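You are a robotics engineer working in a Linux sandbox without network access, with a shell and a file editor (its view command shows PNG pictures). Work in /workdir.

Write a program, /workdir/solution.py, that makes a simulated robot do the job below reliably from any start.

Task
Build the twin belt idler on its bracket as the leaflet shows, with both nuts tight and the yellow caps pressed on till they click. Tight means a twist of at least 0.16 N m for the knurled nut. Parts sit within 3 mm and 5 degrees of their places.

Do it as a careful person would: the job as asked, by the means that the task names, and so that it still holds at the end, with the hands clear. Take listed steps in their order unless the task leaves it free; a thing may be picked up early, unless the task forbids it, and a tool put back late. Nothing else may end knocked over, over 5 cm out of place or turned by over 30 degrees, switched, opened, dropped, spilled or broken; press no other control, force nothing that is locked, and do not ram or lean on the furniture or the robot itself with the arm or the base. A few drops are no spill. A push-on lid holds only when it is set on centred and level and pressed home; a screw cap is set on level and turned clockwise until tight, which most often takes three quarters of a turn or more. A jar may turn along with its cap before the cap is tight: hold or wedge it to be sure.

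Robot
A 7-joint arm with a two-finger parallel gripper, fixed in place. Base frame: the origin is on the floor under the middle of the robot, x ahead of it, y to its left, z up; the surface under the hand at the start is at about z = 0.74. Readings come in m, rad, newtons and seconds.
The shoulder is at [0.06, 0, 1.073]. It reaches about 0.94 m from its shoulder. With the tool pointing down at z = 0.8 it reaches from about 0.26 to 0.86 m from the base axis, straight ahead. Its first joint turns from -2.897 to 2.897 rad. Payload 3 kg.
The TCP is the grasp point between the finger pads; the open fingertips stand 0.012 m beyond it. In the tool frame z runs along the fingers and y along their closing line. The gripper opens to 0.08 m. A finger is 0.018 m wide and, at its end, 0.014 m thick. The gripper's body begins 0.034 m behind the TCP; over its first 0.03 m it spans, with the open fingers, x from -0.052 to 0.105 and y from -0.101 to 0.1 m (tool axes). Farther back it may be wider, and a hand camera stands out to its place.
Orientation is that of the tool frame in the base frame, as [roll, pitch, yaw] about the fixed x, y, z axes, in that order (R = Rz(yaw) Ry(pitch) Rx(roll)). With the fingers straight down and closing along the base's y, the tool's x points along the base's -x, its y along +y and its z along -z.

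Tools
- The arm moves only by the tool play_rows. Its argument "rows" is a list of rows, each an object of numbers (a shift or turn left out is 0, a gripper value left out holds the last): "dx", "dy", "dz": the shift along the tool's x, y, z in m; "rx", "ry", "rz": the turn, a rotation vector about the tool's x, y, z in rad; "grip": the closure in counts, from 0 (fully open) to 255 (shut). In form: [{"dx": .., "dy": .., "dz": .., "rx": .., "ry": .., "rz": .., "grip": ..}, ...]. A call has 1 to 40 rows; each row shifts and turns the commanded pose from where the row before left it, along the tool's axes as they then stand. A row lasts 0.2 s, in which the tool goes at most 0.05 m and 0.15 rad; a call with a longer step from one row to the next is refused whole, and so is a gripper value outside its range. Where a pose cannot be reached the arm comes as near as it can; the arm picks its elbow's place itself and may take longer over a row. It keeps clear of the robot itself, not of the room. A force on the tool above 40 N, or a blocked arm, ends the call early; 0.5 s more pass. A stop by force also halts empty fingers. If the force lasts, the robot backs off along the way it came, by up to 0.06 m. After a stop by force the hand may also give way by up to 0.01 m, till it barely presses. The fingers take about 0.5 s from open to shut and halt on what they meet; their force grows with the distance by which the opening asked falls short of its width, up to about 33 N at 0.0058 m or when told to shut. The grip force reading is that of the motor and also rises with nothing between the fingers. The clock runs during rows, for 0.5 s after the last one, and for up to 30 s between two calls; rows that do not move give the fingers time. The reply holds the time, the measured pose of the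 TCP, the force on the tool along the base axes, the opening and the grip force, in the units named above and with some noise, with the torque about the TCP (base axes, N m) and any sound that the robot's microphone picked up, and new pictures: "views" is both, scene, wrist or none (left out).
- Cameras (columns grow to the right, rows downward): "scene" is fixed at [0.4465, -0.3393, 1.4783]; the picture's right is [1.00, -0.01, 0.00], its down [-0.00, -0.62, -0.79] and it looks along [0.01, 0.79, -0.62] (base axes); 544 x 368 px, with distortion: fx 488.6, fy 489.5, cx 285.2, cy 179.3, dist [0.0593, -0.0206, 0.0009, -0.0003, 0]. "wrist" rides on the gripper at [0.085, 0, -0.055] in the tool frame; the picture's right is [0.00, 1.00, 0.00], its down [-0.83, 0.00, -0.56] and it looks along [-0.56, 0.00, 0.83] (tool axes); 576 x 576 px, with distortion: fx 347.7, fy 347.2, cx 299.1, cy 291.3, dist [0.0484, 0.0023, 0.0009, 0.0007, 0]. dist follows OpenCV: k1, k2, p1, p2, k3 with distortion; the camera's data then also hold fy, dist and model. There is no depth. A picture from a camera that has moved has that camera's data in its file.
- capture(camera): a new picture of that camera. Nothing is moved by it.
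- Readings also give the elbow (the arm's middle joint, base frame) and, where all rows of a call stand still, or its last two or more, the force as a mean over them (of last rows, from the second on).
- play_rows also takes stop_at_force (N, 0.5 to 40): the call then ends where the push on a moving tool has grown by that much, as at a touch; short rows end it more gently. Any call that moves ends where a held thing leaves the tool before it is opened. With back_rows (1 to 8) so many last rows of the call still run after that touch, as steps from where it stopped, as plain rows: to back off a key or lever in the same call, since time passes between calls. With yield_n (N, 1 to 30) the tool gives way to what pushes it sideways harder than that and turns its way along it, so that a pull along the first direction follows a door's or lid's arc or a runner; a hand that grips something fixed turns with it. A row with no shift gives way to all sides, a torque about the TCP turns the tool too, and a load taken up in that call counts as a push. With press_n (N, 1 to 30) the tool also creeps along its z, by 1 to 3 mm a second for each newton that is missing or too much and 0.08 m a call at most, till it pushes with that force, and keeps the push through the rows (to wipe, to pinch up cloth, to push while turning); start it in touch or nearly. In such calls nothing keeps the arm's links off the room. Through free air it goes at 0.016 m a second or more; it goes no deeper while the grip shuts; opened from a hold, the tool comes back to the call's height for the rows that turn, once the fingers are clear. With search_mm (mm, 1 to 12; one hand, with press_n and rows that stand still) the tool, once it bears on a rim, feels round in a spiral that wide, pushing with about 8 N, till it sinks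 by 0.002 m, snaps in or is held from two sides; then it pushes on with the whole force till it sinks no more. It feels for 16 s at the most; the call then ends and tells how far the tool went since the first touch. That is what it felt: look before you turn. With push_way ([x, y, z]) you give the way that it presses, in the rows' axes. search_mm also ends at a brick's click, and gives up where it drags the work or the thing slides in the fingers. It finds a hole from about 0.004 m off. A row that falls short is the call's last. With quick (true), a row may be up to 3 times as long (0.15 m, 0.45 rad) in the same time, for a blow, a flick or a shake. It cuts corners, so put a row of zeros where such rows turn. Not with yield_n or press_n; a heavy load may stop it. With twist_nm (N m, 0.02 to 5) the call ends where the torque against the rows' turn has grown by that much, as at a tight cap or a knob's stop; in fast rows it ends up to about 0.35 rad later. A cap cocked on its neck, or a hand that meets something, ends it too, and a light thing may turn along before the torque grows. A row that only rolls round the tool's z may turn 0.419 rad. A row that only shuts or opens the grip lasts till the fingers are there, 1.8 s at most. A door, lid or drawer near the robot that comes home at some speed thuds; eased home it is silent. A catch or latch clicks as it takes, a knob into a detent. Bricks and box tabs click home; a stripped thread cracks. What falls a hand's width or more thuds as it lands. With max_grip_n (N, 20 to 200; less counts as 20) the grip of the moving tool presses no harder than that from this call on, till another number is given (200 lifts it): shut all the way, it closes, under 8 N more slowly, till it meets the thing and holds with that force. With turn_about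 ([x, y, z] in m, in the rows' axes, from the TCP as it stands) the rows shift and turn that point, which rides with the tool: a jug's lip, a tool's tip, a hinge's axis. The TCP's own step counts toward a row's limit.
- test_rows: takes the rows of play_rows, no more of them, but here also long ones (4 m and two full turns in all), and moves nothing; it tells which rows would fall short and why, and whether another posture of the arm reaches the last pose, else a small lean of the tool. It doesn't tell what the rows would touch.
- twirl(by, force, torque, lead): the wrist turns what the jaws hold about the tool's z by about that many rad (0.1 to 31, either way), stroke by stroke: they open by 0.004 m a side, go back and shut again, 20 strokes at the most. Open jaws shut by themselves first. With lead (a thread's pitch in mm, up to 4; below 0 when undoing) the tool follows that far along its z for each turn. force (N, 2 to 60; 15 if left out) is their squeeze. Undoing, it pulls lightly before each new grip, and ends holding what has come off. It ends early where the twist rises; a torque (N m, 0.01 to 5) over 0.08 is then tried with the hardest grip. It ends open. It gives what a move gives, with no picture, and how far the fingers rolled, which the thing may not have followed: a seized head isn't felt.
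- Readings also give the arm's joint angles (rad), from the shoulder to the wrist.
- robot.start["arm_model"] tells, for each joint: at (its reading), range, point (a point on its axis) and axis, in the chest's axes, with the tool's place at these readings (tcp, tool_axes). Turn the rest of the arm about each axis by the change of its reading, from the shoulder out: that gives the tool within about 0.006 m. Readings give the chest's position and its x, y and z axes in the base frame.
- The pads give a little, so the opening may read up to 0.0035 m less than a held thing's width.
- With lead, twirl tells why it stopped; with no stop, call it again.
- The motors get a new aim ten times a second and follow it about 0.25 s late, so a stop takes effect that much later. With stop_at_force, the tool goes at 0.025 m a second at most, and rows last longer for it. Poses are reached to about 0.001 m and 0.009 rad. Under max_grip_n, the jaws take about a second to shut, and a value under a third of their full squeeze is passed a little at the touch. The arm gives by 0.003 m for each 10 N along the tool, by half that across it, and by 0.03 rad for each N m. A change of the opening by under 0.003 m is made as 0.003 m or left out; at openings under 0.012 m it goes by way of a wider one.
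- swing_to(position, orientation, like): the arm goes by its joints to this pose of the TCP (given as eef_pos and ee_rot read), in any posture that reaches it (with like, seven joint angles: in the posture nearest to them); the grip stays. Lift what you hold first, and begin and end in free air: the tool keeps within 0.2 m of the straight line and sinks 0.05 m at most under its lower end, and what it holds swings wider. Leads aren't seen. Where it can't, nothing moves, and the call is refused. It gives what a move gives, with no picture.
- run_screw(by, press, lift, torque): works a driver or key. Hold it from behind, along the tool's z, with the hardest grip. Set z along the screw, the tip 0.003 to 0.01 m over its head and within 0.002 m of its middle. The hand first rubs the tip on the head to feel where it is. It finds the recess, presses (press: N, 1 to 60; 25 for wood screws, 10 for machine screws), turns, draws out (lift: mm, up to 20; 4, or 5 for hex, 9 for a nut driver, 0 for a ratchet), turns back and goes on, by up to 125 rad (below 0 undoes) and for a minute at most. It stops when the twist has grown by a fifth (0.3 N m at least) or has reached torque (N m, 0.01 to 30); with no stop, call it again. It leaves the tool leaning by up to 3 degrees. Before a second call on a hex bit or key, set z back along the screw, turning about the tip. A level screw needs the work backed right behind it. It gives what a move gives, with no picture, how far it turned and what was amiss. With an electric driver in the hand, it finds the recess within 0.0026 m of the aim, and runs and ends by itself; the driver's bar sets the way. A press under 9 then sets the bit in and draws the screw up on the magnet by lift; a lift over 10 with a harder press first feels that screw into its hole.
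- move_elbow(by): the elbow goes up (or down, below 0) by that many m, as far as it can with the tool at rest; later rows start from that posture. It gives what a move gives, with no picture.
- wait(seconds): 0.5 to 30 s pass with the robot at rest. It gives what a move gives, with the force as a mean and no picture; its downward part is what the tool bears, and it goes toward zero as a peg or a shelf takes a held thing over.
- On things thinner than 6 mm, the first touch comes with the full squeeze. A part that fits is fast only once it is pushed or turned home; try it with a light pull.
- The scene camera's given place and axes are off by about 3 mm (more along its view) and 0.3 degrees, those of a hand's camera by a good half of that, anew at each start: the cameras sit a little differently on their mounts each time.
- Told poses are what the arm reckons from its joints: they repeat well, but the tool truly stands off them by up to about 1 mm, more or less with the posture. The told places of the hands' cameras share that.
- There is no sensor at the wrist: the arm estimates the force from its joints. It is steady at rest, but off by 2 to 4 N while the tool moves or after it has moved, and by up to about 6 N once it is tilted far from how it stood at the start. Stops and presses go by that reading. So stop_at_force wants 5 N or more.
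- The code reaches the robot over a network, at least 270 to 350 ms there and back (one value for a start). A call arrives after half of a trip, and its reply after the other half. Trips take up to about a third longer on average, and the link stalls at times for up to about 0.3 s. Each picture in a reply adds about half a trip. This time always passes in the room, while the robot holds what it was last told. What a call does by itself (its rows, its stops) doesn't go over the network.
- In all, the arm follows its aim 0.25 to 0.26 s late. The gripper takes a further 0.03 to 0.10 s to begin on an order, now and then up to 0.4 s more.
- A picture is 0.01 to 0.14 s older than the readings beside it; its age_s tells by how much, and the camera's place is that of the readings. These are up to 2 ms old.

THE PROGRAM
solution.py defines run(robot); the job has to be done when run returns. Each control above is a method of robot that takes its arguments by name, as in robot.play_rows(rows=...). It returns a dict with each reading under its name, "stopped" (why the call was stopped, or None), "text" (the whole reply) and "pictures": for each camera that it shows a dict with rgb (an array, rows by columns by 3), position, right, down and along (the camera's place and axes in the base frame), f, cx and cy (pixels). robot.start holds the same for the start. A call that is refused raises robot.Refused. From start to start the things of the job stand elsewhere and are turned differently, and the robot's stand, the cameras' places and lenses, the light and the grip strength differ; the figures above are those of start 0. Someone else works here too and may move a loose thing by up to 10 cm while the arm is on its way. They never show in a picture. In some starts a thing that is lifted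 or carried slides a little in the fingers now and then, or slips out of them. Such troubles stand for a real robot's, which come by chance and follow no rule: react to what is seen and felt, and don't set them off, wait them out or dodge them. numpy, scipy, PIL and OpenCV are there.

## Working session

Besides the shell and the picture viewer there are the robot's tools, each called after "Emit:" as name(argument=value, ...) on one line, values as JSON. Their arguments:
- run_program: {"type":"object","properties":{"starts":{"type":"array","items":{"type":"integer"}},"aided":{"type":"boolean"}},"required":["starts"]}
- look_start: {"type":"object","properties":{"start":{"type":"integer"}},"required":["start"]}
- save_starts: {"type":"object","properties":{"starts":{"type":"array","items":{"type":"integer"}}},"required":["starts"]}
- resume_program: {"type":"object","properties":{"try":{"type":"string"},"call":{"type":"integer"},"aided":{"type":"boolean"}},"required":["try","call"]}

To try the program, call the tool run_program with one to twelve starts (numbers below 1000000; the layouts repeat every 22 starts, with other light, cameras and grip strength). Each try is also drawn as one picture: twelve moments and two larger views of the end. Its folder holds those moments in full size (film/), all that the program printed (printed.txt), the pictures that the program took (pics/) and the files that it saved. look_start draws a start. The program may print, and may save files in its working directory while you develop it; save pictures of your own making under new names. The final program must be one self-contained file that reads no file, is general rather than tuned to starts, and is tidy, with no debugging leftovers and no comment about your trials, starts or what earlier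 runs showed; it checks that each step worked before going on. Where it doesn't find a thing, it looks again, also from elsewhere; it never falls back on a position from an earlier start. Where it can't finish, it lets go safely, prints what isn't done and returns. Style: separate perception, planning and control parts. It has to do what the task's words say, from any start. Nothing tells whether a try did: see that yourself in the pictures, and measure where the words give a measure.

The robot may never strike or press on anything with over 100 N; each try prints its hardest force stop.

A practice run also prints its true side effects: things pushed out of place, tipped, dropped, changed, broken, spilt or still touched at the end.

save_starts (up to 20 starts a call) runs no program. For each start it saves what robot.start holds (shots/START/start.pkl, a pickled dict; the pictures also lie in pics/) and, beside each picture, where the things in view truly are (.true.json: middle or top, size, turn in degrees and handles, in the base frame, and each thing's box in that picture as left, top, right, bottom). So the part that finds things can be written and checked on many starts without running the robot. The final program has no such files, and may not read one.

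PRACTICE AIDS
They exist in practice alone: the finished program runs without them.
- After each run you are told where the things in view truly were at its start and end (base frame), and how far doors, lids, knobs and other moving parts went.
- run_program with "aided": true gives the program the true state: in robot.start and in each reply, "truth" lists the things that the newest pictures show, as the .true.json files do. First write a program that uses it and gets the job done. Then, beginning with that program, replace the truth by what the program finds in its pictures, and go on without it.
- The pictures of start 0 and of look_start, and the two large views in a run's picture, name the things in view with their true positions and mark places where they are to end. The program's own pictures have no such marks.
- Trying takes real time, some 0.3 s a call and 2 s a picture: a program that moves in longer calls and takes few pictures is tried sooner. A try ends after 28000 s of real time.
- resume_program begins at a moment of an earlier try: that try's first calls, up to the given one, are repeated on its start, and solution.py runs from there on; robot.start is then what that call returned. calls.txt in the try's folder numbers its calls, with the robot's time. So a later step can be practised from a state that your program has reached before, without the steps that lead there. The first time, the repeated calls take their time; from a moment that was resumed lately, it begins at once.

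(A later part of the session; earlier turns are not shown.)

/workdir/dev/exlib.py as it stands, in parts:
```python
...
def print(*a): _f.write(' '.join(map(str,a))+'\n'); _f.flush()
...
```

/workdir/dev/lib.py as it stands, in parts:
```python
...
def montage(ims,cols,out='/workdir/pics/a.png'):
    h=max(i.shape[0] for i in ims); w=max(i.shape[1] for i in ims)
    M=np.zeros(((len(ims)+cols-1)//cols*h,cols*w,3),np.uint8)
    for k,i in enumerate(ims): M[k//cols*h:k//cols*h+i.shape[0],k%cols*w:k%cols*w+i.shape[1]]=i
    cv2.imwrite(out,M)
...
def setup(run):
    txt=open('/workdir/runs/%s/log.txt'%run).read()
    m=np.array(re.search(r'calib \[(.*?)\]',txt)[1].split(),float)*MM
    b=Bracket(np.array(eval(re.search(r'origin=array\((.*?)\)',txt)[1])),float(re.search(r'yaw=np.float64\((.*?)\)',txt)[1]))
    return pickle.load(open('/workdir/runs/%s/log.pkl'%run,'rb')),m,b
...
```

```bash
cd /workdir; cat src/30_plan.py src/40_arm.py
```

```text
# =============================================================================
# Planning
# =============================================================================

class Trouble(Exception):
    """A step did not work out; it may on another go."""


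class Impasse(Exception):
    """The job cannot go on."""


JAW_ROOM = 12 * MM                      # how much wider than a part the fingers open
HOVER = 50 * MM                         # how far above a grasp the hand stops to look
TRAVEL_HEIGHT = STUD_TOP + 18 * MM      # of the lowest point of hand and load, above the plate
FREE_AIR_Z = ROUGH_TABLE_Z + 0.2
WIND_LEAST, WIND_MOST = 1.3, 6.8        # the range of the heading, counted from the arm's bearing
LEANS = -0.5, 0.9                       # the range of the lean with the fingers at the table
UPPER_ARM, FOREARM, WRIST_OFFSET, WRIST_TO_TCP = 0.3266, 0.3928, 0.088, 0.207
WRIST_BACKBEND = 0.25                   # how far the hand may bend back from the line of the forearm


def pinch_point(lean):
    """The point between the pads, near their lower corner, at which parts are gripped; in the tool's frame."""
    return np.array([-5 * lean, 0, 8]) * MM


def finger_depth(lean):
    """How far the fingers' lowest edge is below the TCP."""
    return FINGER_HALF_WIDTH * abs(np.sin(lean)) + FINGER_TIP * np.cos(lean)


def easy_wind(lean):
    """The heading, counted from the arm's bearing, that has the wrist on the robot's side."""
    return 2 * np.pi if lean > 0.15 else np.pi


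@dataclass(frozen=True)
class Hold:
    """How a part sits in the hand: its foot in the tool's frame, and the lean that has it upright."""
    kind: Kind
    foot: np.ndarray
    lean: float

    @classmethod
    def planned(cls, kind, lean, height=None):
        """The hold that has the fingers' lowest edge at the part's usual height, or at this one."""
        axes = Pose(np.zeros(3), 0.0, lean).axes
        foot = np.r_[(axes @ pinch_point(lean))[:2], -finger_depth(lean) - (height or kind.hold)]
        return cls(kind, foot @ axes, lean)

    @classmethod
    def measured(cls, part, tcp, axes):
        up = part.axis @ axes
        return cls(part.kind, (part.foot - tcp) @ axes, np.arctan2(up[0], -up[2]))

    def pose(self, foot, heading):
        """The pose that has the part upright with its foot at this point."""
        pose = Pose(foot, heading, self.lean)
        return pose.shifted(-pose.axes @ self.foot)

    def part(self, tcp, axes):
        return Part(self.kind, tcp + axes @ self.foot, axes=axes @ Pose(tcp, 0.0, self.lean).axes.T)


def hang(pose, hold):
    """How far the lowest point of the fingers and their load is below the TCP."""
    return max(finger_depth(pose.lean), pose.tcp[2] - hold.part(pose.tcp, pose.axes).lowest if hold else 0.0)


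def steps_through(poses, most_shift, most_turn):
    """Evenly spaced poses that lead from the first pose through the others."""
    steps = []
    for a, b in zip(poses, poses[1:]):
        shift, swing, tip = b.tcp - a.tcp, b.heading - a.heading, b.lean - a.lean
        count = int(np.ceil(max(np.linalg.norm(shift) / most_shift, np.hypot(swing, tip) / most_turn)))
        steps += [Pose(a.tcp + t * shift, a.heading + t * swing, a.lean + t * tip)
                  for t in np.arange(1, count + 1) / max(count, 1)]
    return steps or [poses[-1]]


def reachable(pose):
    """Whether the arm gets there without being stretched out or bending its wrist back too far."""
    fingers, flange = pose.axes[:, 2], pose.tcp - WRIST_TO_TCP * pose.axes[:, 2] - SHOULDER
    along, across = flange @ fingers, np.linalg.norm(np.cross(flange, fingers)) - WRIST_OFFSET
    span = np.hypot(along, across)
    if span > UPPER_ARM + FOREARM - 12 * MM:
        return False
    forearm = np.arccos((span ** 2 + FOREARM ** 2 - UPPER_ARM ** 2) / (2 * span * FOREARM))
    return forearm - np.arctan2(across, along) < WRIST_BACKBEND


def clearance(pose, opening, obstacles):
    """The distance from the hand to the nearest of these points, counted up to 2 cm."""
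    local = (obstacles - pose.tcp) @ pose.axes
    local = local[(abs(local[:, 0] - 0.03) < 0.1) & (abs(local[:, 1]) < 0.125) & (local[:, 2] < 0.032)][:, None]
    low, high = np.vstack([BODY_BOXES, finger_boxes(opening)]).swapaxes(0, 1)
    return np.linalg.norm(local - np.clip(local, low, high), axis=2).min(initial=0.02)


def crowding(pose, kind, obstacles):
    """A cost that grows as the hand, open round such a part, gets near to things; infinite where it cannot be."""
    room = clearance(pose, kind.width + JAW_ROOM, obstacles) if reachable(pose) else 0.0
    return max(0.0, 2 - room / (4 * MM)) ** 2 if room > MM else np.inf


def lookout(point, height, aside=0.0):
    """An upright pose at that height above a point, from which the hand's camera shows it."""
    towards = bearing(point)
    return Pose(point + turn(towards * UP) @ [-0.45 * height, aside, height], towards + np.pi)


def resting(towards):
    """An upright pose on this bearing with free air all round."""
    return Pose(SHOULDER + 0.48 * level(towards), towards + np.pi)


class Bench:
    """What stands where, and the poses and ways that keep the hand clear of it."""

    def __init__(self, bracket, leaflet):
        self.bracket, self.leaflet, self.cards = bracket, leaflet, np.zeros((0, 3))
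        self.loose, self.done = [], []

    @property
    def floors(self):
        return self.bracket.table_z + CARD_HEIGHT, self.bracket.table_z

    def place(self, reach, angle):
        """The point of the table at this distance from the shoulder and this angle from the bracket."""
        return np.r_[SHOULDER[:2], self.bracket.table_z] + reach * level(bearing(self.bracket.origin) + angle)

    def lacks(self, kind):
        needed = sum(step.kind is kind for step in STEPS if step not in self.done)
        return sum(part.kind is kind for part in self.loose) < needed

    def may_stand(self, points):
        """Whether these points are off the fixture and not behind the leaflet."""
        free = (abs((points - self.bracket.origin) @ turn(self.bracket.yaw * UP))[..., :2] > FIXTURE_HALF).any(-1)
        if self.leaflet:
            behind, aside, _ = ((points - self.leaflet.foot) @ turn(self.leaflet.yaw * UP)).T
            free &= (behind < 0) | (abs(aside) > LEAFLET_WIDTH / 2 + 0.3 * behind)
        return free

    def may_lie(self, part):
        """Whether a stray part would be on top of whatever else is there."""
        cover = (self.obstacles(over=part.middle[2] - 5 * MM) - part.middle)[:, :2]
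        corners = lattice([-3, 3], [-3, 3]) * MM
        buried = all((np.linalg.norm(cover - corner, axis=1) < 4.5 * MM).any() for corner in corners)
        local = (part.surface - self.bracket.origin) @ turn(self.bracket.yaw * UP)
        sunk = any(((abs(local[:, :2]) < halves - 3 * MM).all(1) & (local[:, 2] < top - 3 * MM)).any()
                   for halves, top in [*SLABS, (np.inf, -PLATE_HEIGHT)])
        return not buried and not sunk and 0.42 < distance(part.middle) < 0.9

    def standing(self, part):
        """The part set true on the table or a card, if that is how it stands."""
        for floor in self.floors:
            if part.tilt < 0.12 and abs(part.foot[2] - floor) < 2.5 * MM and self.may_stand(part.foot):
                return Part(part.kind, np.r_[part.middle[:2], floor])
        return None

    def seated(self, step, bracket=None):
        """A step's part on its seat."""
        among = [drum + np.array([0, 1, 1]) * (other.seat - step.seat)
                 for other in self.done if other.y == step.y and other != step for drum in other.kind.drums]
        if abs(step.y) == STUD_Y:
            among.append((STUD_RADIUS, -step.seat, STUD_TOP - step.seat))
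        return Part(step.kind, (bracket or self.bracket).point(0, step.y, step.seat), among=tuple(among))

    def built(self):
        """The surfaces of the studs and of the parts fitted so far."""
        studs = [self.bracket.point(0, y) + drum_surface(STUD_RADIUS, 0, STUD_TOP) for y in (STUD_Y, -STUD_Y)]
        return studs + [self.seated(step).surface for step in self.done]

    def obstacles(self, over=None):
        """Points all over what the hand could meet above this height, which is the cards' unless it is given."""
        surfaces = [self.bracket.surface, self.cards, *self.built(), *(part.surface for part in self.loose)]
        if self.leaflet:
            surfaces.append(self.leaflet.surface - 4 * MM * level(self.leaflet.yaw))
        points = np.vstack(surfaces).astype(np.float32)
        return points[points[:, 2] > (self.floors[0] if over is None else over) + 3 * MM]

    def best_heading(self, hold, feet, obstacles):
        """(cost, heading) of the best way to hold the part at all these places."""
        towards = bearing(feet[0])
        best = np.inf, towards + easy_wind(hold.lean)
        for swing in sorted(np.arange(-60, 61) * 0.1, key=abs):
            cost, wind = abs(swing), easy_wind(hold.lean) + swing
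            if cost < best[0] and WIND_LEAST < wind < WIND_MOST:
                cost += sum(crowding(hold.pose(foot, towards + wind), hold.kind, obstacles) for foot in feet)
                best = min(best, (cost, towards + wind))
        return best

    def release_height(self, step, hold, heading):
        """How far down the part's foot can be taken before the hand would meet something."""
        lowest, obstacles = UNFASTENED.get(step.kind, step.seat), self.obstacles()
        for height in np.arange(step.entry, lowest - MM / 2, -MM):
            pose = hold.pose(self.bracket.point(0, step.y, height - MM), heading)
            if min(clearance(pose, hold.kind.width + room, obstacles) for room in (0, JAW_ROOM)) < 1.5 * MM:
                return height
        return lowest

    def place_heading(self, step, hold):
        """(cost, heading) for fitting the held part."""
        lowest = step.seat if abs(step.y) == HOLE_Y else max(step.seat, 42 * MM)
        feet = [self.bracket.point(0, step.y, z) for z in (lowest + 9 * MM, step.entry + 15 * MM)]
        return self.best_heading(hold, feet, self.obstacles())

    def grasp(self, part, step):
        """The pose in which to grip a standing part so that it can also be fitted, if there is one."""
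        obstacles, best = self.obstacles(over=part.foot[2]), (np.inf, None)
        leans = (0.6, 0.7, 0.45, 0.3, 0.0) if abs(step.y) == HOLE_Y else (0.0, 0.25, 0.4, 0.55, 0.7)
        for rank, lean in enumerate(leans):
            if 2 * rank < best[0]:
                hold = Hold.planned(part.kind, lean)
                cost, heading = self.best_heading(hold, [part.foot, part.foot + HOVER * UP], obstacles)
                cost += 2 * rank + self.place_heading(step, hold)[0]
                if cost < best[0]:
                    best = cost, hold.pose(part.foot, heading)
        return best[1]

    def rescue(self, part):
        """The pose in which to grip a stray part so that leaning the hand sets it most nearly upright, if any."""
        obstacles, best = np.vstack([self.obstacles(over=part.lowest), part.surface]), (np.inf, None)
        waist = part.placed((part.kind.hold + part.kind.height) / 2 * UP)
        for wind, lean in product(np.arange(WIND_LEAST, WIND_MOST, 0.1), np.linspace(*LEANS, 11)):
            pose = Pose(waist, bearing(waist) + wind, lean)
            askew = abs(part.axis @ pose.axes[:, 1])
            if askew < 0.3:
                pose = pose.shifted(-pose.axes @ pinch_point(lean))
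                pose = pose.at_height(max(pose.tcp[2], part.lowest + 2 * MM + finger_depth(lean)))
                upright = Hold.measured(part, pose.tcp, pose.axes).lean
                cost = 12 * abs(upright - np.clip(upright, *LEANS)) + 6 * askew + abs(lean) + abs(upright)
                cost += 0.2 * abs(wind - easy_wind(lean))
                if cost < best[0]:
                    cost += sum(crowding(pose.shifted(z * UP), part.kind, obstacles) for z in (0, HOVER, 0.11))
                    best = min(best, (cost, pose), key=lambda option: option[0])
        return best[1]

    def parking(self, hold):
        """The pose that sets a held part down on the free table before the bracket, as nearly upright as may be."""
        obstacles = self.obstacles(over=self.bracket.table_z)
        spot = max((self.place(distance(self.bracket.origin) - 0.14, angle) for angle in np.arange(-0.2, 0.21, 0.05)),
                   key=lambda point: np.linalg.norm(obstacles - point, axis=1).min())
        leaning = Hold(hold.kind, np.zeros(3), np.clip(hold.lean, *LEANS))
        tcp = spot + (hang(leaning.pose(spot, 0.0), hold) + 0.5 * MM) * UP
        heading = self.best_heading(leaning, [tcp, tcp + (PLATE_HEIGHT + TRAVEL_HEIGHT) * UP], obstacles)[1]
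        return leaning.pose(tcp, heading)

    def pushing(self, step, bracket):
        """The pose that has the fingertips on the top of the step's part, or as far down as the hand can go."""
        hold = Hold.planned(step.kind, 0.6 if abs(step.y) == HOLE_Y else 0.0, step.kind.height)
        heading = self.place_heading(step, hold)[1]
        return hold.pose(bracket.point(0, step.y, self.release_height(step, hold, heading)), heading)

    def stroke(self, tcp, opening):
        """The widest range of headings through which the upright hand can roll here."""
        obstacles, towards, ends = self.obstacles(), bearing(tcp), []
        for way, limit in ((-0.1, WIND_LEAST + 0.1), (0.1, 2 * np.pi)):
            wind = np.pi
            while way * (limit - wind) > 0 and clearance(Pose(tcp, towards + wind + way), opening, obstacles) > 4 * MM:
                wind += way
            ends.append(towards + wind)
        return ends

    def raised(self, pose, hold=None):
        """The pose lifted so that the hand and its load are above the studs."""
        return pose.at_height(max(pose.tcp[2], self.bracket.origin[2] + TRAVEL_HEIGHT + hang(pose, hold)))

    def route(self, start, goal, opening, hold=None):
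        """Up, across and down; by way of the robot's side of the table where the straight way is not clear."""
        up, over, obstacles = self.raised(start, hold), self.raised(goal, hold), self.obstacles()

        def room(poses):
            return min(clearance(pose, opening, obstacles) if reachable(pose) else 0.0 for pose in poses)

        if clearance(goal, opening, obstacles) == 0:
            raise Trouble("there is no room for the hand")
        options, enough = [], min(12 * MM, room([up, over]) - MM)
        for back in (0.0, 0.05, 0.1, 0.15):
            way = [up, *(pose.shifted(-back * level(bearing(pose.tcp))) for pose in (up, over)), over]
            options.append((room(steps_through(way, 0.02, 0.12)), way))
            if options[-1][0] >= enough:
                break
        return max(options, key=lambda option: option[0])[1] + [goal]


# =============================================================================
# Control
# =============================================================================

ROW_SECONDS, MOST_ROWS, ROW_TURN, ROW_ROLL = 0.2, 40, 0.14, 0.41
STILL = {"dx": 0.0}
EASY_JOINTS = 0.0, 0.0, 2.1, 0.0, 1.0, 0.0  # all but the first, with the hand upright at shoulder height
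HOLDING_FORCE = 1.0
YIELD = 0.3 * MM    # how far the arm gives for each newton along the fingers
GIVE = 0.5 * MM     # how far the hand lags its aim for each newton that it presses with


def row(shift, rotation=(0.0, 0.0, 0.0)):
    return dict(zip(("dx", "dy", "dz", "rx", "ry", "rz"), map(float, (*shift, *rotation))))


def grip_row(opening):
    return {"grip": int(np.clip(round(255 * (1 - opening / FULL_OPENING)), 0, 255))}


class Arm:
    """Moves the hand through poses. Rows count from the robot's last aim, so that aim is tracked here."""

    def __init__(self, robot):
        self.robot, self.sounds = robot, set()
        self.start_from(robot.start)

    def start_from(self, reading):
        self.reading = reading
        self.aim_tcp, self.aim_axes = self.tcp, self.axes
        wound = bearing(self.tcp) + np.pi - self.reading["joint angles"][6]
        self.pose = Pose(self.tcp, wound + wrap(np.arctan2(self.axes[1, 0], self.axes[0, 0]) - wound))

    @property
    def tcp(self):
        return np.array(self.reading["eef_pos"], float)

    @property
    def axes(self):
        return Rotation.from_euler("xyz", self.reading["ee_rot"]).as_matrix()

    @property
    def opening(self):
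        return self.reading["gripper_width"]

    @property
    def lost_load(self):
        return "left the tool" in (self.reading["stopped"] or "")

    @property
    def heard_click(self):
        return any(word in sound for sound in self.sounds for word in ("click", "snap"))

    @property
    def contorted(self):
        """Whether the upper arm or the forearm has rolled so far that joints may run into their stops."""
        joints = self.reading["joint angles"]
        return abs(joints[2]) > 1.1 or abs(joints[4]) > 1.8

    def swing(self, pose):
        """Go by the joints to an upright pose in free air, and into the posture that has the elbow on top."""
        angles = Rotation.from_matrix(pose.axes).as_euler("xyz")
        with suppress(self.robot.Refused):
            self.start_from(self.robot.swing_to(position=pose.tcp.tolist(), orientation=angles.tolist(),
                                                like=[float(bearing(pose.tcp)), *EASY_JOINTS]))

    def play(self, rows, in_touch=False, **options):
        """Play rows and follow the aim along. Tells whether they ran to their end."""
        self.reading = self.robot.play_rows(rows=rows, **options)
        self.sounds.add(str(self.reading.get("heard")))
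        for step in rows:
            self.aim_tcp = self.aim_tcp + self.aim_axes @ [step.get(key, 0.0) for key in ("dx", "dy", "dz")]
            self.aim_axes = self.aim_axes @ turn([step.get(key, 0.0) for key in ("rx", "ry", "rz")])
        miss, twist = self.tcp - self.aim_tcp, Rotation.from_matrix(self.aim_axes.T @ self.axes).as_rotvec()
        arrived = not self.reading["stopped"] and np.linalg.norm(miss) < 6 * MM and np.linalg.norm(twist) < 0.05
        if arrived and in_touch:
            return True
        self.aim_tcp = self.aim_tcp + (0.5 if arrived else 1.0) * miss
        self.aim_axes = self.aim_axes @ turn((0.3 if np.linalg.norm(twist) < 0.03 else 1.0) * twist)
        if not arrived:
            side = self.axes[:, 0]
            heading = self.pose.heading + wrap(np.arctan2(side[1], side[0]) - self.pose.heading)
            self.pose = Pose(self.tcp, heading, np.arcsin(side[2]))
        return arrived

    def move(self, *poses, speed=0.2, opening=None, **options):
        """Go through the poses in turn and come to rest. Tells whether the hand got there."""
        steps = steps_through([self.pose, *poses], speed * ROW_SECONDS, ROW_TURN - 0.02)
        while steps:
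            batch, steps = steps[:MOST_ROWS - 2], steps[MOST_ROWS - 2:]
            rows, tcp, axes = [], self.aim_tcp, self.aim_axes
            for pose in batch:
                rows.append(row((pose.tcp - tcp) @ axes, Rotation.from_matrix(axes.T @ pose.axes).as_rotvec()))
                tcp, axes = pose.tcp, pose.axes
            if opening is not None:
                rows[0].update(grip_row(opening))
            self.pose = batch[-1]
            if not self.play(rows + [STILL] * 2, **(dict(options, views="none") if steps else options)):
                return False
        return True

    def drag(self, tcp):
        """Take the TCP to a point, letting the hand turn where a joint is at its stop."""
        for _ in range(8):
            if self.move(replace(self.pose, tcp=tcp)) or self.reading["stopped"]:
                break

    def grip(self, opening, **options):
        self.play([grip_row(opening), STILL], **options)

    def grips(self):
        """Whether the fingers hold something. On rubber their force flickers, so a low reading is taken again."""
        if self.reading["grip_force"] < HOLDING_FORCE:
            self.play([STILL] * 3, views="wrist")
        return self.opening > 4 * MM and self.reading["grip_force"] >= HOLDING_FORCE

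    def feel_round(self, radius, force=8.0):
        """Push down lightly while going round in a spiral, so that a part that has caught finds its way on."""
        middle = self.pose.shifted(-force * YIELD * UP)
        count = 8 * round(1 + radius / (0.7 * MM))
        spiral = [middle.shifted(radius * (i + 1) / count * level(i * np.pi / 4)) for i in range(count)]
        self.move(middle, *spiral, middle, in_touch=True)
        self.pose = replace(self.pose, tcp=self.tcp)

    def lower(self, z, spirals=(1.2 * MM, 3 * MM)):
        """Go straight down to this height. Tells whether the hand got there.

        Wherever it catches, it feels round in these spirals one by one; 0 stands for a plain new try.
        """
        caught, untried = np.inf, []
        for _ in range(10):
            self.move(self.pose.at_height(z), speed=0.025, stop_at_force=8)
            dbg('lower', '%.1f' % ((self.tcp[2] - z) * 1e3), untried)
            if self.lost_load or self.tcp[2] < z + 1.5 * MM:
                return not self.lost_load
            if self.tcp[2] < caught - 2 * MM:
                caught, untried = self.tcp[2], list(spirals)
            if not untried:
                break
            if radius := untried.pop(0):
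                self.feel_round(radius)
            if self.lost_load:
                break
        return False

    def roll(self, angle, sink=0.0, step=ROW_ROLL):
        """Rows that roll the upright hand clockwise by this angle, as seen from above, while it sinks."""
        count = max(1, int(np.ceil(abs(angle) / step)))
        self.pose = Pose(self.pose.tcp - sink * UP, self.pose.heading - angle)
        return [row((0, 0, sink / count), (0, 0, angle / count))] * count

    def press(self, force):
        """Press along the fingers for two seconds."""
        self.play([STILL] * 10, press_n=force)
        self.pose = replace(self.pose, tcp=self.tcp)
        self.aim_tcp = self.tcp + GIVE * force * self.axes[:, 2]
```

```bash
cd /workdir; cat src/50_job.py; cat dev/lib.py dev/build.sh dev/clean.sh dev/exp.sh dev/ed.py; ls dev
```

```text
# =============================================================================
# The job
# =============================================================================

# (x, y, z) in the bracket's frame, swing and lean of the poses that calibrate the hand's camera.
CALIBRATION_POSES = [((-0.03, -0.02, 0.12), 0.8, 0), ((0, 0, 0.125), 0, 0.35),
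                     ((-0.03, 0.02, 0.12), -0.8, 0), ((-0.09, 0, 0.11), 0, -0.25)]
# (distance from the shoulder, angle from the bracket) of the places where parts are looked for, round by round.
SURVEY = [[(0.68, -0.32), (0.74, -0.55), (0.68, 0.32), (0.74, 0.55)],
          [(0.8, 0.4), (0.6, 0.45), (0.6, -0.45), (0.8, -0.4)],
          [(0.72, -0.8), (0.55, -0.7), (0.52, -0.1), (0.52, 0.15), (0.55, 0.7), (0.72, 0.8)]]
SEARCH = list(product((0.52, 0.66, 0.8), np.linspace(-0.75, 0.75, 7)))
SEEN, PLAINLY_SEEN = 0.35, 0.55     # likenesses from which a part counts as being there
SEAT_TOLERANCE = 2.2 * MM
RUBBER_GRIP = 27.6 * MM             # the opening that holds a rubber mount and leaves it round
SQUEEZE = {NUT: {"max_grip_n": 33}, CAP: {"max_grip_n": 24}}
ATTEMPTS = 6


class Job:
    def __init__(self, robot):
        self.robot, self.arm = robot, Arm(robot)
        self.mount, self.bench = np.zeros(6), None
        self.hold = None        # how the part in the fingers is taken to sit
        self.last_seen = None   # how a picture last showed it to sit

    def relax(self):
        """Rise into free air and swing into an easy posture there."""
        arm, rest = self.arm, resting(bearing(self.arm.tcp))
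        for pose in (self.bench.raised(arm.pose, self.hold) if self.bench else arm.pose, rest):
            arm.drag(pose.tcp)
            self.check_way()
        if arm.tcp[2] > FREE_AIR_Z:
            arm.swing(rest)
            self.check_way()
        dbg('RELAX', arm.reading['joint angles'])

    def check_way(self):
        """Make sure that the last move met nothing and lost nothing."""
        if self.arm.reading["stopped"] and not self.arm.lost_load:
            raise Trouble(f"the arm was {self.arm.reading['stopped']}")
        if self.hold and not self.arm.grips():
            raise Trouble(f"the {self.hold.kind.name} slipped out of the fingers")

    def travel(self, goal, opening=None, **options):
        """Go to a pose over the top of everything. The fingers change their opening once they are up."""
        arm = self.arm
        for fell_short in (False, True):
            if fell_short or arm.contorted:
                self.relax()
            way = self.bench.route(arm.pose, goal, opening or arm.opening, self.hold) if self.bench else [goal]
            rise_first = opening is not None and len(way) > 1 and way[0].tcp[2] > arm.tcp[2] + 5 * MM
            arrived = (not rise_first or arm.move(way.pop(0))) and arm.move(*way, opening=opening, **options)
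            self.check_way()
            if arrived:
                return
        raise Trouble("the arm does not get there")

    # ----- looking ---------------------------------------------------------

    def view(self):
        """The hand camera's picture from the last move."""
        view = View(self.arm.reading["pictures"]["wrist"], self.mount)
        view.hide_fingers(self.arm.tcp, self.arm.axes, self.arm.opening)
        return view

    def look_from(self, pose, opening=FULL_OPENING):
        self.travel(pose, opening, views="wrist")
        return self.view()

    def find_bracket(self):
        """Look where the fixed camera shows something red, then all along the table."""
        hints = [bracket.origin for bracket, _ in spot_brackets(View(self.robot.start["pictures"]["scene"]))[:3]]
        hints += [0.7 * level(angle) + ROUGH_TABLE_Z * UP for angle in np.arange(1.5, -1.6, -0.5)]
        for point in hints:
            for _ in range(2):
                view = self.look_from(lookout(point, 0.2))
                spots = spot_brackets(view)
                if not spots:
                    break
                bracket, match = fit_bracket(view, spots[0][0], 4 * MM, (12, 8, 4, 2.5))
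                if spots[0][1] and match > 0.7:
                    return bracket, view
                point = spots[0][0].origin
        raise Impasse("the bracket is nowhere to be seen")

    def get_ready(self):
        """Find the bracket, calibrate the hand's camera on it, and find the leaflet, the cards and the parts."""
        bracket, first = self.find_bracket()
        facing = bearing(bracket.origin) + wrap(2 * (bracket.yaw - bearing(bracket.origin))) / 2
        sightings = [(first, bracket)]
        for place, swing, lean in CALIBRATION_POSES:
            view = self.look_from(Pose(Bracket(bracket.origin, facing).point(*place), facing + np.pi + swing, lean))
            sightings.append((view, fit_bracket(view, bracket, 4 * MM, (12, 8, 4, 2.5))[0]))
        self.mount, bracket, misfit = calibrate(sightings)
        if misfit > 0.5:
            raise Impasse("the pictures of the bracket do not agree")
        self.bench = Bench(bracket, find_leaflet([view for view, _ in sightings], bracket))
        dbg('calib', self.mount * 1e3, bracket, misfit, self.bench.leaflet)
        cards = find_cards([first, *self.survey([first])], bracket)
        self.bench.cards = cards[self.bench.may_stand(cards)]

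    def survey(self, earlier=()):
        """Look over the table, ever more widely, until all the parts still needed have been seen twice."""
        bench, views = self.bench, []
        for places in SURVEY:
            views += [self.look_from(lookout(bench.place(*place) + CARD_HEIGHT * UP, 0.25)) for place in places]
            bench.leaflet = find_leaflet([*earlier, *views[:4]], bench.bracket) or bench.leaflet
            bench.loose = [part for part in find_parts(views, bench.floors, bench.may_stand) if part.looks > 1]
            dbg('survey', bench.leaflet, [(p.kind.name, p.foot.round(3).tolist(), round(float(p.score), 2)) for p in bench.loose])
            if not any(bench.lacks(kind) for kind in KINDS):
                break
        return views

    def look_round(self, kind, point):
        """The best match for a stray part near this point, as seen from three sides."""
        bench, point = self.bench, np.r_[point[:2], self.bench.bracket.table_z]
        views = [self.look_from(lookout(point, *where)) for where in ((0.2, -0.06), (0.16, 0.0), (0.2, 0.06))]
        known = bench.loose + [bench.seated(step) for step in bench.done]
        for view in views:
            view.explain(placed_outline(part, view.eye) for part in known)
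            if bench.leaflet:
                view.hide(bench.leaflet.surface + 40 * MM * UP)
        part = find_stray(views, kind, point, bench.may_lie)
        dbg('ROUND', kind.name, point, part and (part.middle, 'tilt %.2f score %.2f' % (part.tilt, part.score)))
        tag(kind='stray', name=kind.name, foot=part.foot, axes=part.axes) if part else None
        return part

    def search(self, kind, point):
        """Find a part again: first round the point, then ever farther off. A distant match gets a closer look."""
        places = sorted((self.bench.place(*place) for place in SEARCH), key=lambda place: np.linalg.norm(place - point))
        best, enough = Part(kind, point, 0.0), SEEN + 0.1 if kind.colour == "yellow" else PLAINLY_SEEN
        for place in [point, *places]:
            part = self.look_round(kind, place)
            if part and part.score > SEEN and np.linalg.norm((part.middle - place)[:2]) > 50 * MM:
                part = self.look_round(kind, part.middle)
            best = likeliest([best, part or best])[0]
            if best.score > enough:
                break
        if best.score < SEEN:
            raise Impasse(f"a {kind.name} is nowhere to be seen")
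        return best

    def refit_bracket(self):
        """The bracket as the arm has it in this posture."""
        view = self.view()
        held = [self.hold.part(self.arm.tcp, self.arm.axes).surface] if self.hold else []
        for surface in self.bench.built() + held:
            view.hide(surface)
        bracket, match = fit_bracket(view, self.bench.bracket, 0.5 * MM, (5, 3, 2))
        dbg('refit', (bracket.origin - self.bench.bracket.origin) * 1e3, '%.4f %.2f' % (bracket.yaw - self.bench.bracket.yaw, match))
        return bracket if match > 0.6 else self.bench.bracket

    def find_over_seat(self, step):
        """The step's part at any height on its stud or in its hole, as seen from two sides; None if it is not there."""
        bench, seated, views = self.bench, self.bench.seated(step), []
        for aside in (-0.04, 0.04):
            views.append(self.look_from(lookout(seated.foot, 0.125, aside)))
            views[-1].eye += seated.foot - bench.seated(step, self.refit_bracket()).foot
        heights = np.arange(-2 * MM, step.entry - step.seat + 2 * MM, 0.3 * MM)
        part = fit_part(views, best_shifted(views, seated, np.outer(heights, UP)), ON_ITS_STUD, (2, 2))
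        dbg('OVER', step, (part.foot - seated.foot) * 1e3, '%.2f' % part.score)
        tag(kind='over', name=step.kind.name, foot=part.foot, axes=part.axes, among=part.among)
        return part if part.score > SEEN else None

    # ----- taking and putting down -----------------------------------------

    def see_hold(self, expected, ways, freedoms):
        """How the picture has the part in the fingers, and by how many pixels that is news."""
        arm, kind = self.arm, expected.kind
        if not (arm.grips() and -7.5 * MM < arm.opening - kind.width < 1.5 * MM):
            raise Trouble(f"the fingers have no proper hold of the {kind.name}")
        view, guess = self.view(), expected.part(arm.tcp, arm.axes)
        if kind is MOUNT:
            guess = replace(guess, squash=0.7 * (1 - arm.opening / kind.width))
        part = fit_part([view], best_shifted([view], guess, shifts_along(ways, 5 * MM)), freedoms, (3, 2))
        apart = min(pixels_apart(view, part, known) for known in (guess, self.hold.part(arm.tcp, arm.axes)))
        dbg('hold', kind.name, 'd', ((part.foot - guess.foot) @ arm.axes) * 1e3, 'score %.2f px %.1f' % (part.score, apart))
        tag(kind='hold', name=kind.name, foot=part.foot, axes=part.axes, squash=part.squash)
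        if part.score < 0.2:
            raise Trouble(f"the {kind.name} does not show in the fingers as it should")
        return Hold.measured(part, arm.tcp, arm.axes), apart

    def check_hold(self):
        """Follow the part if it has slid in the fingers since the last look."""
        before, hold, axes = self.last_seen, self.hold, self.arm.axes
        seen, apart = self.see_hold(before, axes.T[::2], leeway((1, 0.3, 1), (0, 0.03), axes))
        if apart > 2.5:
            self.hold = Hold(hold.kind, hold.foot + seen.foot - before.foot, hold.lean + seen.lean - before.lean)
            self.last_seen = seen
            dbg('SLID')

    def close_on(self, kind):
        """Grip a part. A rubber mount is gripped anew if the fingers have squashed it."""
        arm = self.arm
        arm.grip(RUBBER_GRIP if kind is MOUNT else 0.0, views="wrist", **SQUEEZE.get(kind, {}))
        for _ in range(3):
            if kind is MOUNT and arm.grips() and arm.opening < RUBBER_GRIP - 1.5 * MM:
                arm.grip(kind.width + JAW_ROOM)
                arm.grip(RUBBER_GRIP, views="wrist")
        if not arm.grips():
            raise Trouble(f"the fingers missed the {kind.name}")

    def pick(self, part, pose, just_seen=False):
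        """Look at the part from just above the pose, then go down and grip it. One just seen may be hidden there."""
        arm, kind = self.arm, part.kind
        if pose is None:
            raise Trouble(f"the hand cannot get at the {kind.name}")
        view = self.look_from(pose.shifted(HOVER * UP), kind.width + JAW_ROOM)
        seen = fit_part([view], best_shifted([view], part, shifts_along(LEVEL_WAYS, 4 * MM)), ON_ITS_FLOOR, (2, 2))
        dbg('hover', (seen.foot - part.foot) * 1e3, '%.2f' % seen.score)
        tag(kind='hover', name=kind.name, foot=seen.foot, axes=seen.axes)
        if seen.score < SEEN:
            if not just_seen:
                raise Trouble(f"the {kind.name} is no longer where it was")
            seen = part
        pose = pose.shifted(seen.foot - part.foot)
        if not (arm.move(pose.shifted(30 * MM * UP), speed=0.05) and arm.lower(pose.tcp[2], spirals=(0.0,))):
            raise Trouble(f"the fingers met something on their way to the {kind.name}")
        hold = Hold.measured(seen, arm.tcp, arm.axes)
        self.hold = replace(hold, foot=hold.foot * [1, 0, 1])
        self.close_on(kind)

    def take(self, step):
        """Take the farthest of the parts that suit the step."""
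        bench = self.bench
        choice = [part for part in bench.loose if part.kind is step.kind]
        if not choice:
            raise Trouble(f"no {step.kind.name} has been seen")
        part = max(choice, key=lambda part: distance(part.foot))
        bench.loose.remove(part)
        dbg('TAKE', step, part.foot)
        self.pick(part, bench.grasp(part, step))
        self.last_seen, apart = self.see_hold(self.hold, LEVEL_WAYS, ON_ITS_FLOOR)
        if apart > 5:
            self.hold = self.last_seen

    def let_go(self):
        self.arm.grip(max(self.hold.kind.width + JAW_ROOM, self.arm.opening + JAW_ROOM / 2))
        self.hold = None

    def put_down(self):
        """Empty the hand. What it still holds is set down on the table."""
        if self.hold and self.arm.grips():
            pose = self.bench.parking(self.hold)
            dbg('PARK', pose, self.hold.lean)
            self.travel(pose.shifted(15 * MM * UP))
            self.arm.lower(pose.tcp[2], spirals=(0.0,))
        if self.hold:
            self.let_go()

    def retrieve(self, step, stray):
        """Have a stray part stand upright where the hand can take it."""
        bench = self.bench
        for _ in range(ATTEMPTS):
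            part = bench.standing(stray)
            if part and bench.grasp(part, step):
                bench.loose.append(part)
                return
            dbg('RESCUE')
            self.pick(stray, bench.rescue(stray), just_seen=True)
            self.put_down()
            stray = self.search(step.kind, self.arm.tcp)
        raise Trouble(f"the {step.kind.name} does not stay upright")

    # ----- fitting ---------------------------------------------------------

    def set_on(self, step):
        """Take the held part onto its stud or into its hole, as far as the hand can go along, and let go."""
        arm, bench = self.arm, self.bench
        heading = bench.place_heading(step, self.hold)[1]
        self.travel(self.hold.pose(bench.bracket.point(0, step.y, step.entry + 12 * MM), heading), views="wrist")
        for _ in range(2):
            self.check_hold()
            bracket, hold = self.refit_bracket(), self.hold
            release = bench.release_height(step, hold, heading)
            above, below = (hold.pose(bracket.point(0, step.y, z), heading) for z in (step.entry + 5 * MM, release))
            arrived = arm.move(above, speed=0.025) and arm.lower(below.tcp[2])
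            dbg('INSERT', step, _, 'wind %.2f release %.1f reached %.1f' % (heading - bearing(below.tcp), release * 1e3, (hold.part(arm.tcp, arm.axes).foot[2] - bracket.origin[2]) * 1e3), (arm.tcp - below.tcp) * 1e3)
            if arm.lost_load:
                self.let_go()
                raise Trouble(f"the {step.kind.name} slipped out of the fingers")
            if arrived:
                self.let_go()
                return bracket
            if not arm.move(above.shifted(7 * MM * UP), speed=0.05, views="wrist"):
                break
        raise Trouble(f"the {step.kind.name} does not go on")

    def tighten(self, step, bracket):
        """Turn the nut down stroke by stroke, until it has stood the twist twice running."""
        arm, wide = self.arm, NUT.width + 10 * MM

        def pose(turn_left, heading):
            return Hold.planned(NUT, 0.0).pose(bracket.point(0, step.y, step.seat + turn_left * THREAD_LEAD), heading)

        def wind_back(turn_left, angle):
            start = (least + most + angle) / 2
            arm.play(arm.roll(arm.pose.heading - start) + [STILL])
            if not arm.move(pose(turn_left, start)):
                raise Trouble("the fingers do not get round the nut")

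        least, most = self.bench.stroke(pose(THREAD_ANGLE / 2, 0.0).tcp, wide)
        self.travel(pose(THREAD_ANGLE, np.clip(arm.pose.heading, least, most)), wide)
        strokes = int(np.ceil((THREAD_ANGLE + 1.5) / (most - least)))
        angle, stood = (THREAD_ANGLE + 1.5) / strokes, 0
        for turn_left in np.arange(strokes, 0, -1) * angle:
            wind_back(turn_left, angle)
            arm.play([grip_row(0.0), *arm.roll(angle, angle * THREAD_LEAD), STILL, STILL, grip_row(wide)])
            if arm.opening < wide - 2 * MM:
                arm.grip(wide)
        for _ in range(12):
            wind_back(0.0, 1.5)
            arm.play([grip_row(0.0), STILL, STILL], in_touch=True)
            arm.play(arm.roll(1.2, step=0.06), in_touch=True, twist_nm=TIGHT + 0.03)
            stood = stood + 1 if "torque" in (arm.reading["stopped"] or "") else 0
            dbg('TWIST', stood)
            arm.play([*arm.roll(0.3), STILL, STILL], in_touch=True)
            arm.grip(wide)
            if stood == 2:
                return
        raise Trouble("the nut does not come tight")

    def push_down(self, step, bracket):
        """Bear lightly on the part's top with the fingertips, either side of its bore."""
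        kind, pose = step.kind, self.bench.pushing(step, bracket)
        above = pose.at_height(bracket.origin[2] + step.entry + kind.height + finger_depth(pose.lean) + 3 * MM)
        self.travel(above, 2 * kind.bore + 4 * MM if kind.bore else 0.0)
        self.arm.lower(pose.tcp[2] - MM)

    def press_cap(self, step, bracket):
        """Press on the cap, ever harder, until it clicks."""
        self.push_down(step, bracket)
        for force in (16, 22, 28):
            self.arm.press(force)
            dbg('CAP', force, self.arm.sounds, '%.1f' % ((self.arm.tcp[2] - bracket.origin[2]) * 1e3 - 27))
            if self.arm.heard_click:
                return
        raise Trouble("the cap does not click")

    def check_seat(self, step, bracket):
        """Rise and look whether the part sits where it should. One that has stuck on its way is pushed home."""
        arm, bench = self.arm, self.bench
        arm.move(bench.raised(arm.pose.shifted(30 * MM * UP)), speed=0.1, views="wrist")
        seated = bench.seated(step, bracket)
        part = fit_part([self.view()], seated, ON_ITS_STUD, (3, 2))
        dbg('SEAT', step, (part.foot - seated.foot) * 1e3, '%.2f' % part.score)
        tag(kind='seat', name=step.kind.name, foot=part.foot, axes=part.axes, among=part.among)
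        if part.score > PLAINLY_SEEN and np.linalg.norm(part.foot - seated.foot) < SEAT_TOLERANCE:
            return
        for _ in range(3):
            part = self.find_over_seat(step)
            if part is None:
                break
            if np.linalg.norm(part.foot - bench.seated(step).foot) < SEAT_TOLERANCE:
                return
            self.push_down(step, bracket)
        raise Trouble(f"the {step.kind.name} is not on its seat")

    def recover(self, step):
        """Sort things out after a trouble. Tells whether the step's part is where set_on would have left it."""
        arm, bench, seat = self.arm, self.bench, self.bench.seated(step).foot
        self.put_down()
        if not bench.lacks(step.kind):
            return False
        lost_at = arm.pose
        part = self.find_over_seat(step) if np.linalg.norm((lost_at.tcp - seat)[:2]) < 0.1 else None
        if part and (step.kind in UNFASTENED or np.linalg.norm(part.foot - seat) < SEAT_TOLERANCE):
            return True
        self.retrieve(step, part or self.search(step.kind, lost_at.tcp))
        return False

    def fit(self, step):
        """Do one step of the leaflet, with a new go after each trouble."""
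        self.arm.sounds.clear()
        for attempt in range(ATTEMPTS):
            try:
                bracket = self.bench.bracket
                if attempt == 0 or not self.recover(step):
                    self.take(step)
                    bracket = self.set_on(step)
                if step.kind is NUT:
                    self.tighten(step, bracket)
                if step.kind is CAP:
                    self.press_cap(step, bracket)
                self.check_seat(step, bracket)
                self.bench.done.append(step)
                return
            except Trouble as trouble:
                dbg('TROUBLE', trouble)
                print(f"{step}: {trouble}")
        raise Impasse(f"the {step} cannot be fitted")

    def withdraw(self):
        """Put down what is still held and take the hand clear of everything."""
        try:
            self.put_down()
        except Trouble:
            self.let_go()
        self.arm.move(self.arm.pose.at_height(max(self.arm.tcp[2], FREE_AIR_Z)))


def run(robot):
    job = Job(robot)
    try:
        job.get_ready()
        for step in STEPS:
            job.fit(step)
        print("The idler is built: both nuts are tight and both caps have clicked.")
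    except (Trouble, Impasse, robot.Refused) as reason:
        left = [str(step) for step in STEPS if not job.bench or step not in job.bench.done]
        print(f"Stopped: {reason}. Not fitted: {', '.join(left)}.")
    job.withdraw()
import pickle,glob,time,sys,os,numpy as np
np.set_printoptions(precision=2,suppress=True,linewidth=200)
exec(compile(''.join(open(f).read() for f in sorted(glob.glob('/workdir/src/*.py'))),'/workdir/solution.py','exec'))
def toolpose(r): return np.array(r['eef_pos']),Rotation.from_euler('xyz',r['ee_rot']).as_matrix()
def mkview(r,mount=np.zeros(6)):
    v=View(r['pictures']['wrist'],mount); v.hide_fingers(*toolpose(r),r['gripper_width']); return v
def montage(ims,cols,out='/workdir/pics/a.png'):
    h=max(i.shape[0] for i in ims); w=max(i.shape[1] for i in ims)
    M=np.zeros(((len(ims)+cols-1)//cols*h,cols*w,3),np.uint8)
    for k,i in enumerate(ims): M[k//cols*h:k//cols*h+i.shape[0],k%cols*w:k%cols*w+i.shape[1]]=i
    cv2.imwrite(out,M)
NAMES={'rubber mount':MOUNT,'mount liner':LINER,'spacer ring':SPACER,'ball bearing':BEARING,'distance tube':TUBE,'plain pulley':PLAIN_PULLEY,'ribbed pulley':RIBBED_PULLEY,'dust shield':SHIELD,'knurled nut':NUT,'thread cap':CAP}
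def truth(r,L):
    T=[(NAMES[k['name']],np.array(k['centre'])) for k in r['truth'] if k['name'] in NAMES and NAMES[k['name']] not in (NUT,CAP)]
    sh=[k for k in L[0]['truth'] if k['name']=='dust shield']; p=[k for k in L[0]['truth'] if k['name']=='plain pulley'][0]; l=[k for k in L[0]['truth'] if k['name']=='mount liner'][0]
    u=level(np.radians(p['yaw'])); w=np.cross(UP,u); o=np.array(sh[0]['centre'])
    for k,a in ((NUT,-.0117),(NUT,.052),(CAP,.115),(CAP,.170)): T.append((k,o+a*u-.074*w))
    return T
def data():
    C=pickle.load(open('/workdir/dev/cal.pkl','rb'))
    for f in C:
        m,o,y=C[f]; yield f[5:16],pickle.load(open(f,'rb')),m,Bracket(o,y)
def crop(v,part,size=300,label='',half=None):
    px=v.project(part.placed(part_outline(part,v.eye)[0])); c=(px.max(0)+px.min(0))/2; half=half or (px.max(0)-px.min(0)).max()*.7
    s=size/2/half; M=np.array([[s,0,size/2-s*c[0]],[0,s,size/2-s*c[1]]])
    im=cv2.warpAffine((255*np.clip(v.rgb/230,0,1)**.8).astype(np.uint8)[...,::-1].copy(),M,(size,size),flags=cv2.INTER_CUBIC)
    for p in px: cv2.circle(im,tuple(((p*s+M[:,2])*4).round().astype(int).tolist()),4,(0,255,0),-1,cv2.LINE_AA,2)
    im=im[::-1,::-1].copy(); cv2.putText(im,label,(3,14),0,.45,(255,0,255),1); return im
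import re
def setup(run):
    txt=open('/workdir/runs/%s/log.txt'%run).read()
    m=np.array(re.search(r'calib \[(.*?)\]',txt)[1].split(),float)*MM
    b=Bracket(np.array(eval(re.search(r'origin=array\((.*?)\)',txt)[1])),float(re.search(r'yaw=np.float64\((.*?)\)',txt)[1]))
    return pickle.load(open('/workdir/runs/%s/log.pkl'%run,'rb')),m,b
BYNAME={k.name:k for k in KINDS}
#!/bin/bash
cd /workdir && cat src/*.py dev/proxy.py > solution.py && python3 -c "import ast;ast.parse(open('solution.py').read())"
#!/bin/bash
cd /workdir && cat src/*.py | grep -v '^\s*\(dbg\|tag\)(' > ${1:-solution.py} && python3 -c "import ast;ast.parse(open('${1:-solution.py}').read())"
#!/bin/bash
# exp.sh FILE : src + experiment (defines run) + proxy
cd /workdir && cat src/*.py $1 dev/proxy.py > solution.py && python3 -c "import ast;ast.parse(open('solution.py').read())"
M,V,P,L,A,J=['/workdir/src/'+f for f in ('00_model.py','10_view.py','20_parts.py','30_plan.py','40_arm.py','50_job.py')]
def sub(f, a, b):
    s=open(f).read(); assert s.count(a)==1, (f,s.count(a),a); open(f,'w').write(s.replace(a,b,1))
def between(f, a, b, new):
    s=open(f).read(); i=s.index(a); j=s.index(b,i) if b else len(s); open(f,'w').write(s[:i]+new+s[j:])
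ba.py
ba1.py
build.sh
cal.pkl
cam.py
clean.sh
collect.py
d1.py
e1.py
e2.py
e3.py
e4.py
e5.py
e6.py
e7.py
e8.py
ed.py
exlib.py
exp.sh
hand.py
knurl.py
lib.py
mg.py
mont.py
prof.py
proxy.py
raw.py
rec.py
rz.py
rz2.py
show.py
sum.py
t_cal.py
t_cap.py
t_col.py
t_find.py
t_fit.py
t_plan.py
t_score.py
t_spot.py
t_stray.py
t_stray2.py
tags.py
tune.py
v1.py
v2.py
v3.py
v4.py
x8.npy
```

```bash
cd /workdir; cat dev/proxy.py; head -8 runs/030_start221/log.txt | cut -c1-1500; cat > dev/v5.py <<'E'
import sys; sys.path.insert(0,'dev')
from lib import *
L,m,b=setup(sys.argv[1])
P=[r for r in L if 'wrist' in r.get('pictures',{})]
print(len(P))
montage([r['pictures']['wrist']['rgb'][...,::-1] for r in P[int(sys.argv[2]):int(sys.argv[3])]],2)
E
python3 dev/v5.py 030_start221 6 10
```

```text
# ---- development wrapper ----
import pickle as _pickle, time as _time, builtins as _bi, traceback as _tb
_W = globals().get("_W", 110); ALWAYS = globals().get("ALWAYS", False)
_logf = open('log.txt', 'w')
np.set_printoptions(precision=4, suppress=True, linewidth=220)
def dbg(*a):
    _logf.write(' '.join(map(str, a)) + '\n'); _logf.flush()
class _Proxy:
    def __init__(s, r):
        s._r = r; s.start = r.start; s.Refused = r.Refused; s.log = [r.start]; s.t0 = _time.time()
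    def __getattr__(s, name):
        f = getattr(s._r, name)
        def call(**kw):
            r = f(**kw); r['kw'] = {k: v for k, v in kw.items()}; s.log.append(r)
            std = ('clock', 'eef_pos', 'ee_rot', 'contact_force', 'mean force', 'torque', 'gripper_width', 'grip_force', 'joint angles', 'elbow', 'joints allow', 'chest', 'truth')
            ex = [l[:_W] for l in r['text'].split('\n') if not l.startswith(std)]
            if 'eef_pos' in r:
                dbg('  #%d' % (len(s.log) - 1), 't%.0f/%.0f' % (r['clock'], _time.time() - s.t0), len(kw.get('rows', ())), {k: v for k, v in kw.items() if k != 'rows'} or '', r['eef_pos'], 'F', r['contact_force'], 'T', r['torque'][2], 'q7', r['joint angles'][6], 'w', r['gripper_width'], r['grip_force'], ex or '')
            else:
                dbg('  #%d' % (len(s.log) - 1), name, kw)
            return r
        return call
_run = run
def run(robot):
    global _P
    _P = _Proxy(robot)
    try:
        _run(_P)
    except Exception:
        dbg(_tb.format_exc()); _bi.print(_tb.format_exc()[-150:])
    finally:
        _pickle.dump(_P.log, open('log.pkl', 'wb'))
def tag(**kw):
    _P.log[-1].setdefault('tags', {}).update(kw)
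  #1 t3/2 10 {'views': 'wrist'} [0.434, 0.4881, 0.9616] F [1.7, 0.2, -0.9] T 0.01 q7 -0.024 w 0.08 0.1 
  #2 t6/4 8 {'views': 'wrist'} [0.4825, 0.5222, 0.8827] F [-1.9, 0.3, 0.1] T 0.01 q7 -0.702 w 0.08 0.1 
  #3 t9/6 10 {'views': 'wrist'} [0.4898, 0.5566, 0.8885] F [-0.1, 1.7, -1.8] T 0.18 q7 0.07 w 0.08 0.0 
  #4 t12/8 10 {'views': 'wrist'} [0.4547, 0.5498, 0.8832] F [0.1, 1.6, 0.1] T 0.06 q7 0.822 w 0.08 0.1 
  #5 t15/10 9 {'views': 'wrist'} [0.4253, 0.4937, 0.8735] F [-0.2, 1.0, -0.4] T 0.01 q7 0.115 w 0.08 0.0 
calib [ 1.493  -1.8349  0.6952 -2.9761  2.8266 -1.8953] Bracket(origin=array([0.4877, 0.5584, 0.7625]), yaw=np.float64(0.7840996435400751)) 0.15469581354355127 Leaflet(foot=array([0.6678, 0.5358, 0.7405]), yaw=np.float64(0.8888193986597349))
  #6 t18/15 8 {'views': 'wrist'} [0.5297, 0.3193, 0.999] F [0.0, -0.3, -0.8] T 0.07 q7 -0.044 w 0.08 0.1 
  #7 t20/17 6 {'views': 'wrist'} [0.6459, 0.2248, 0.9985] F [-0.6, 1.8, -1.8] T 0.0 q7 -0.11 w 0.08 0.1 
323
```

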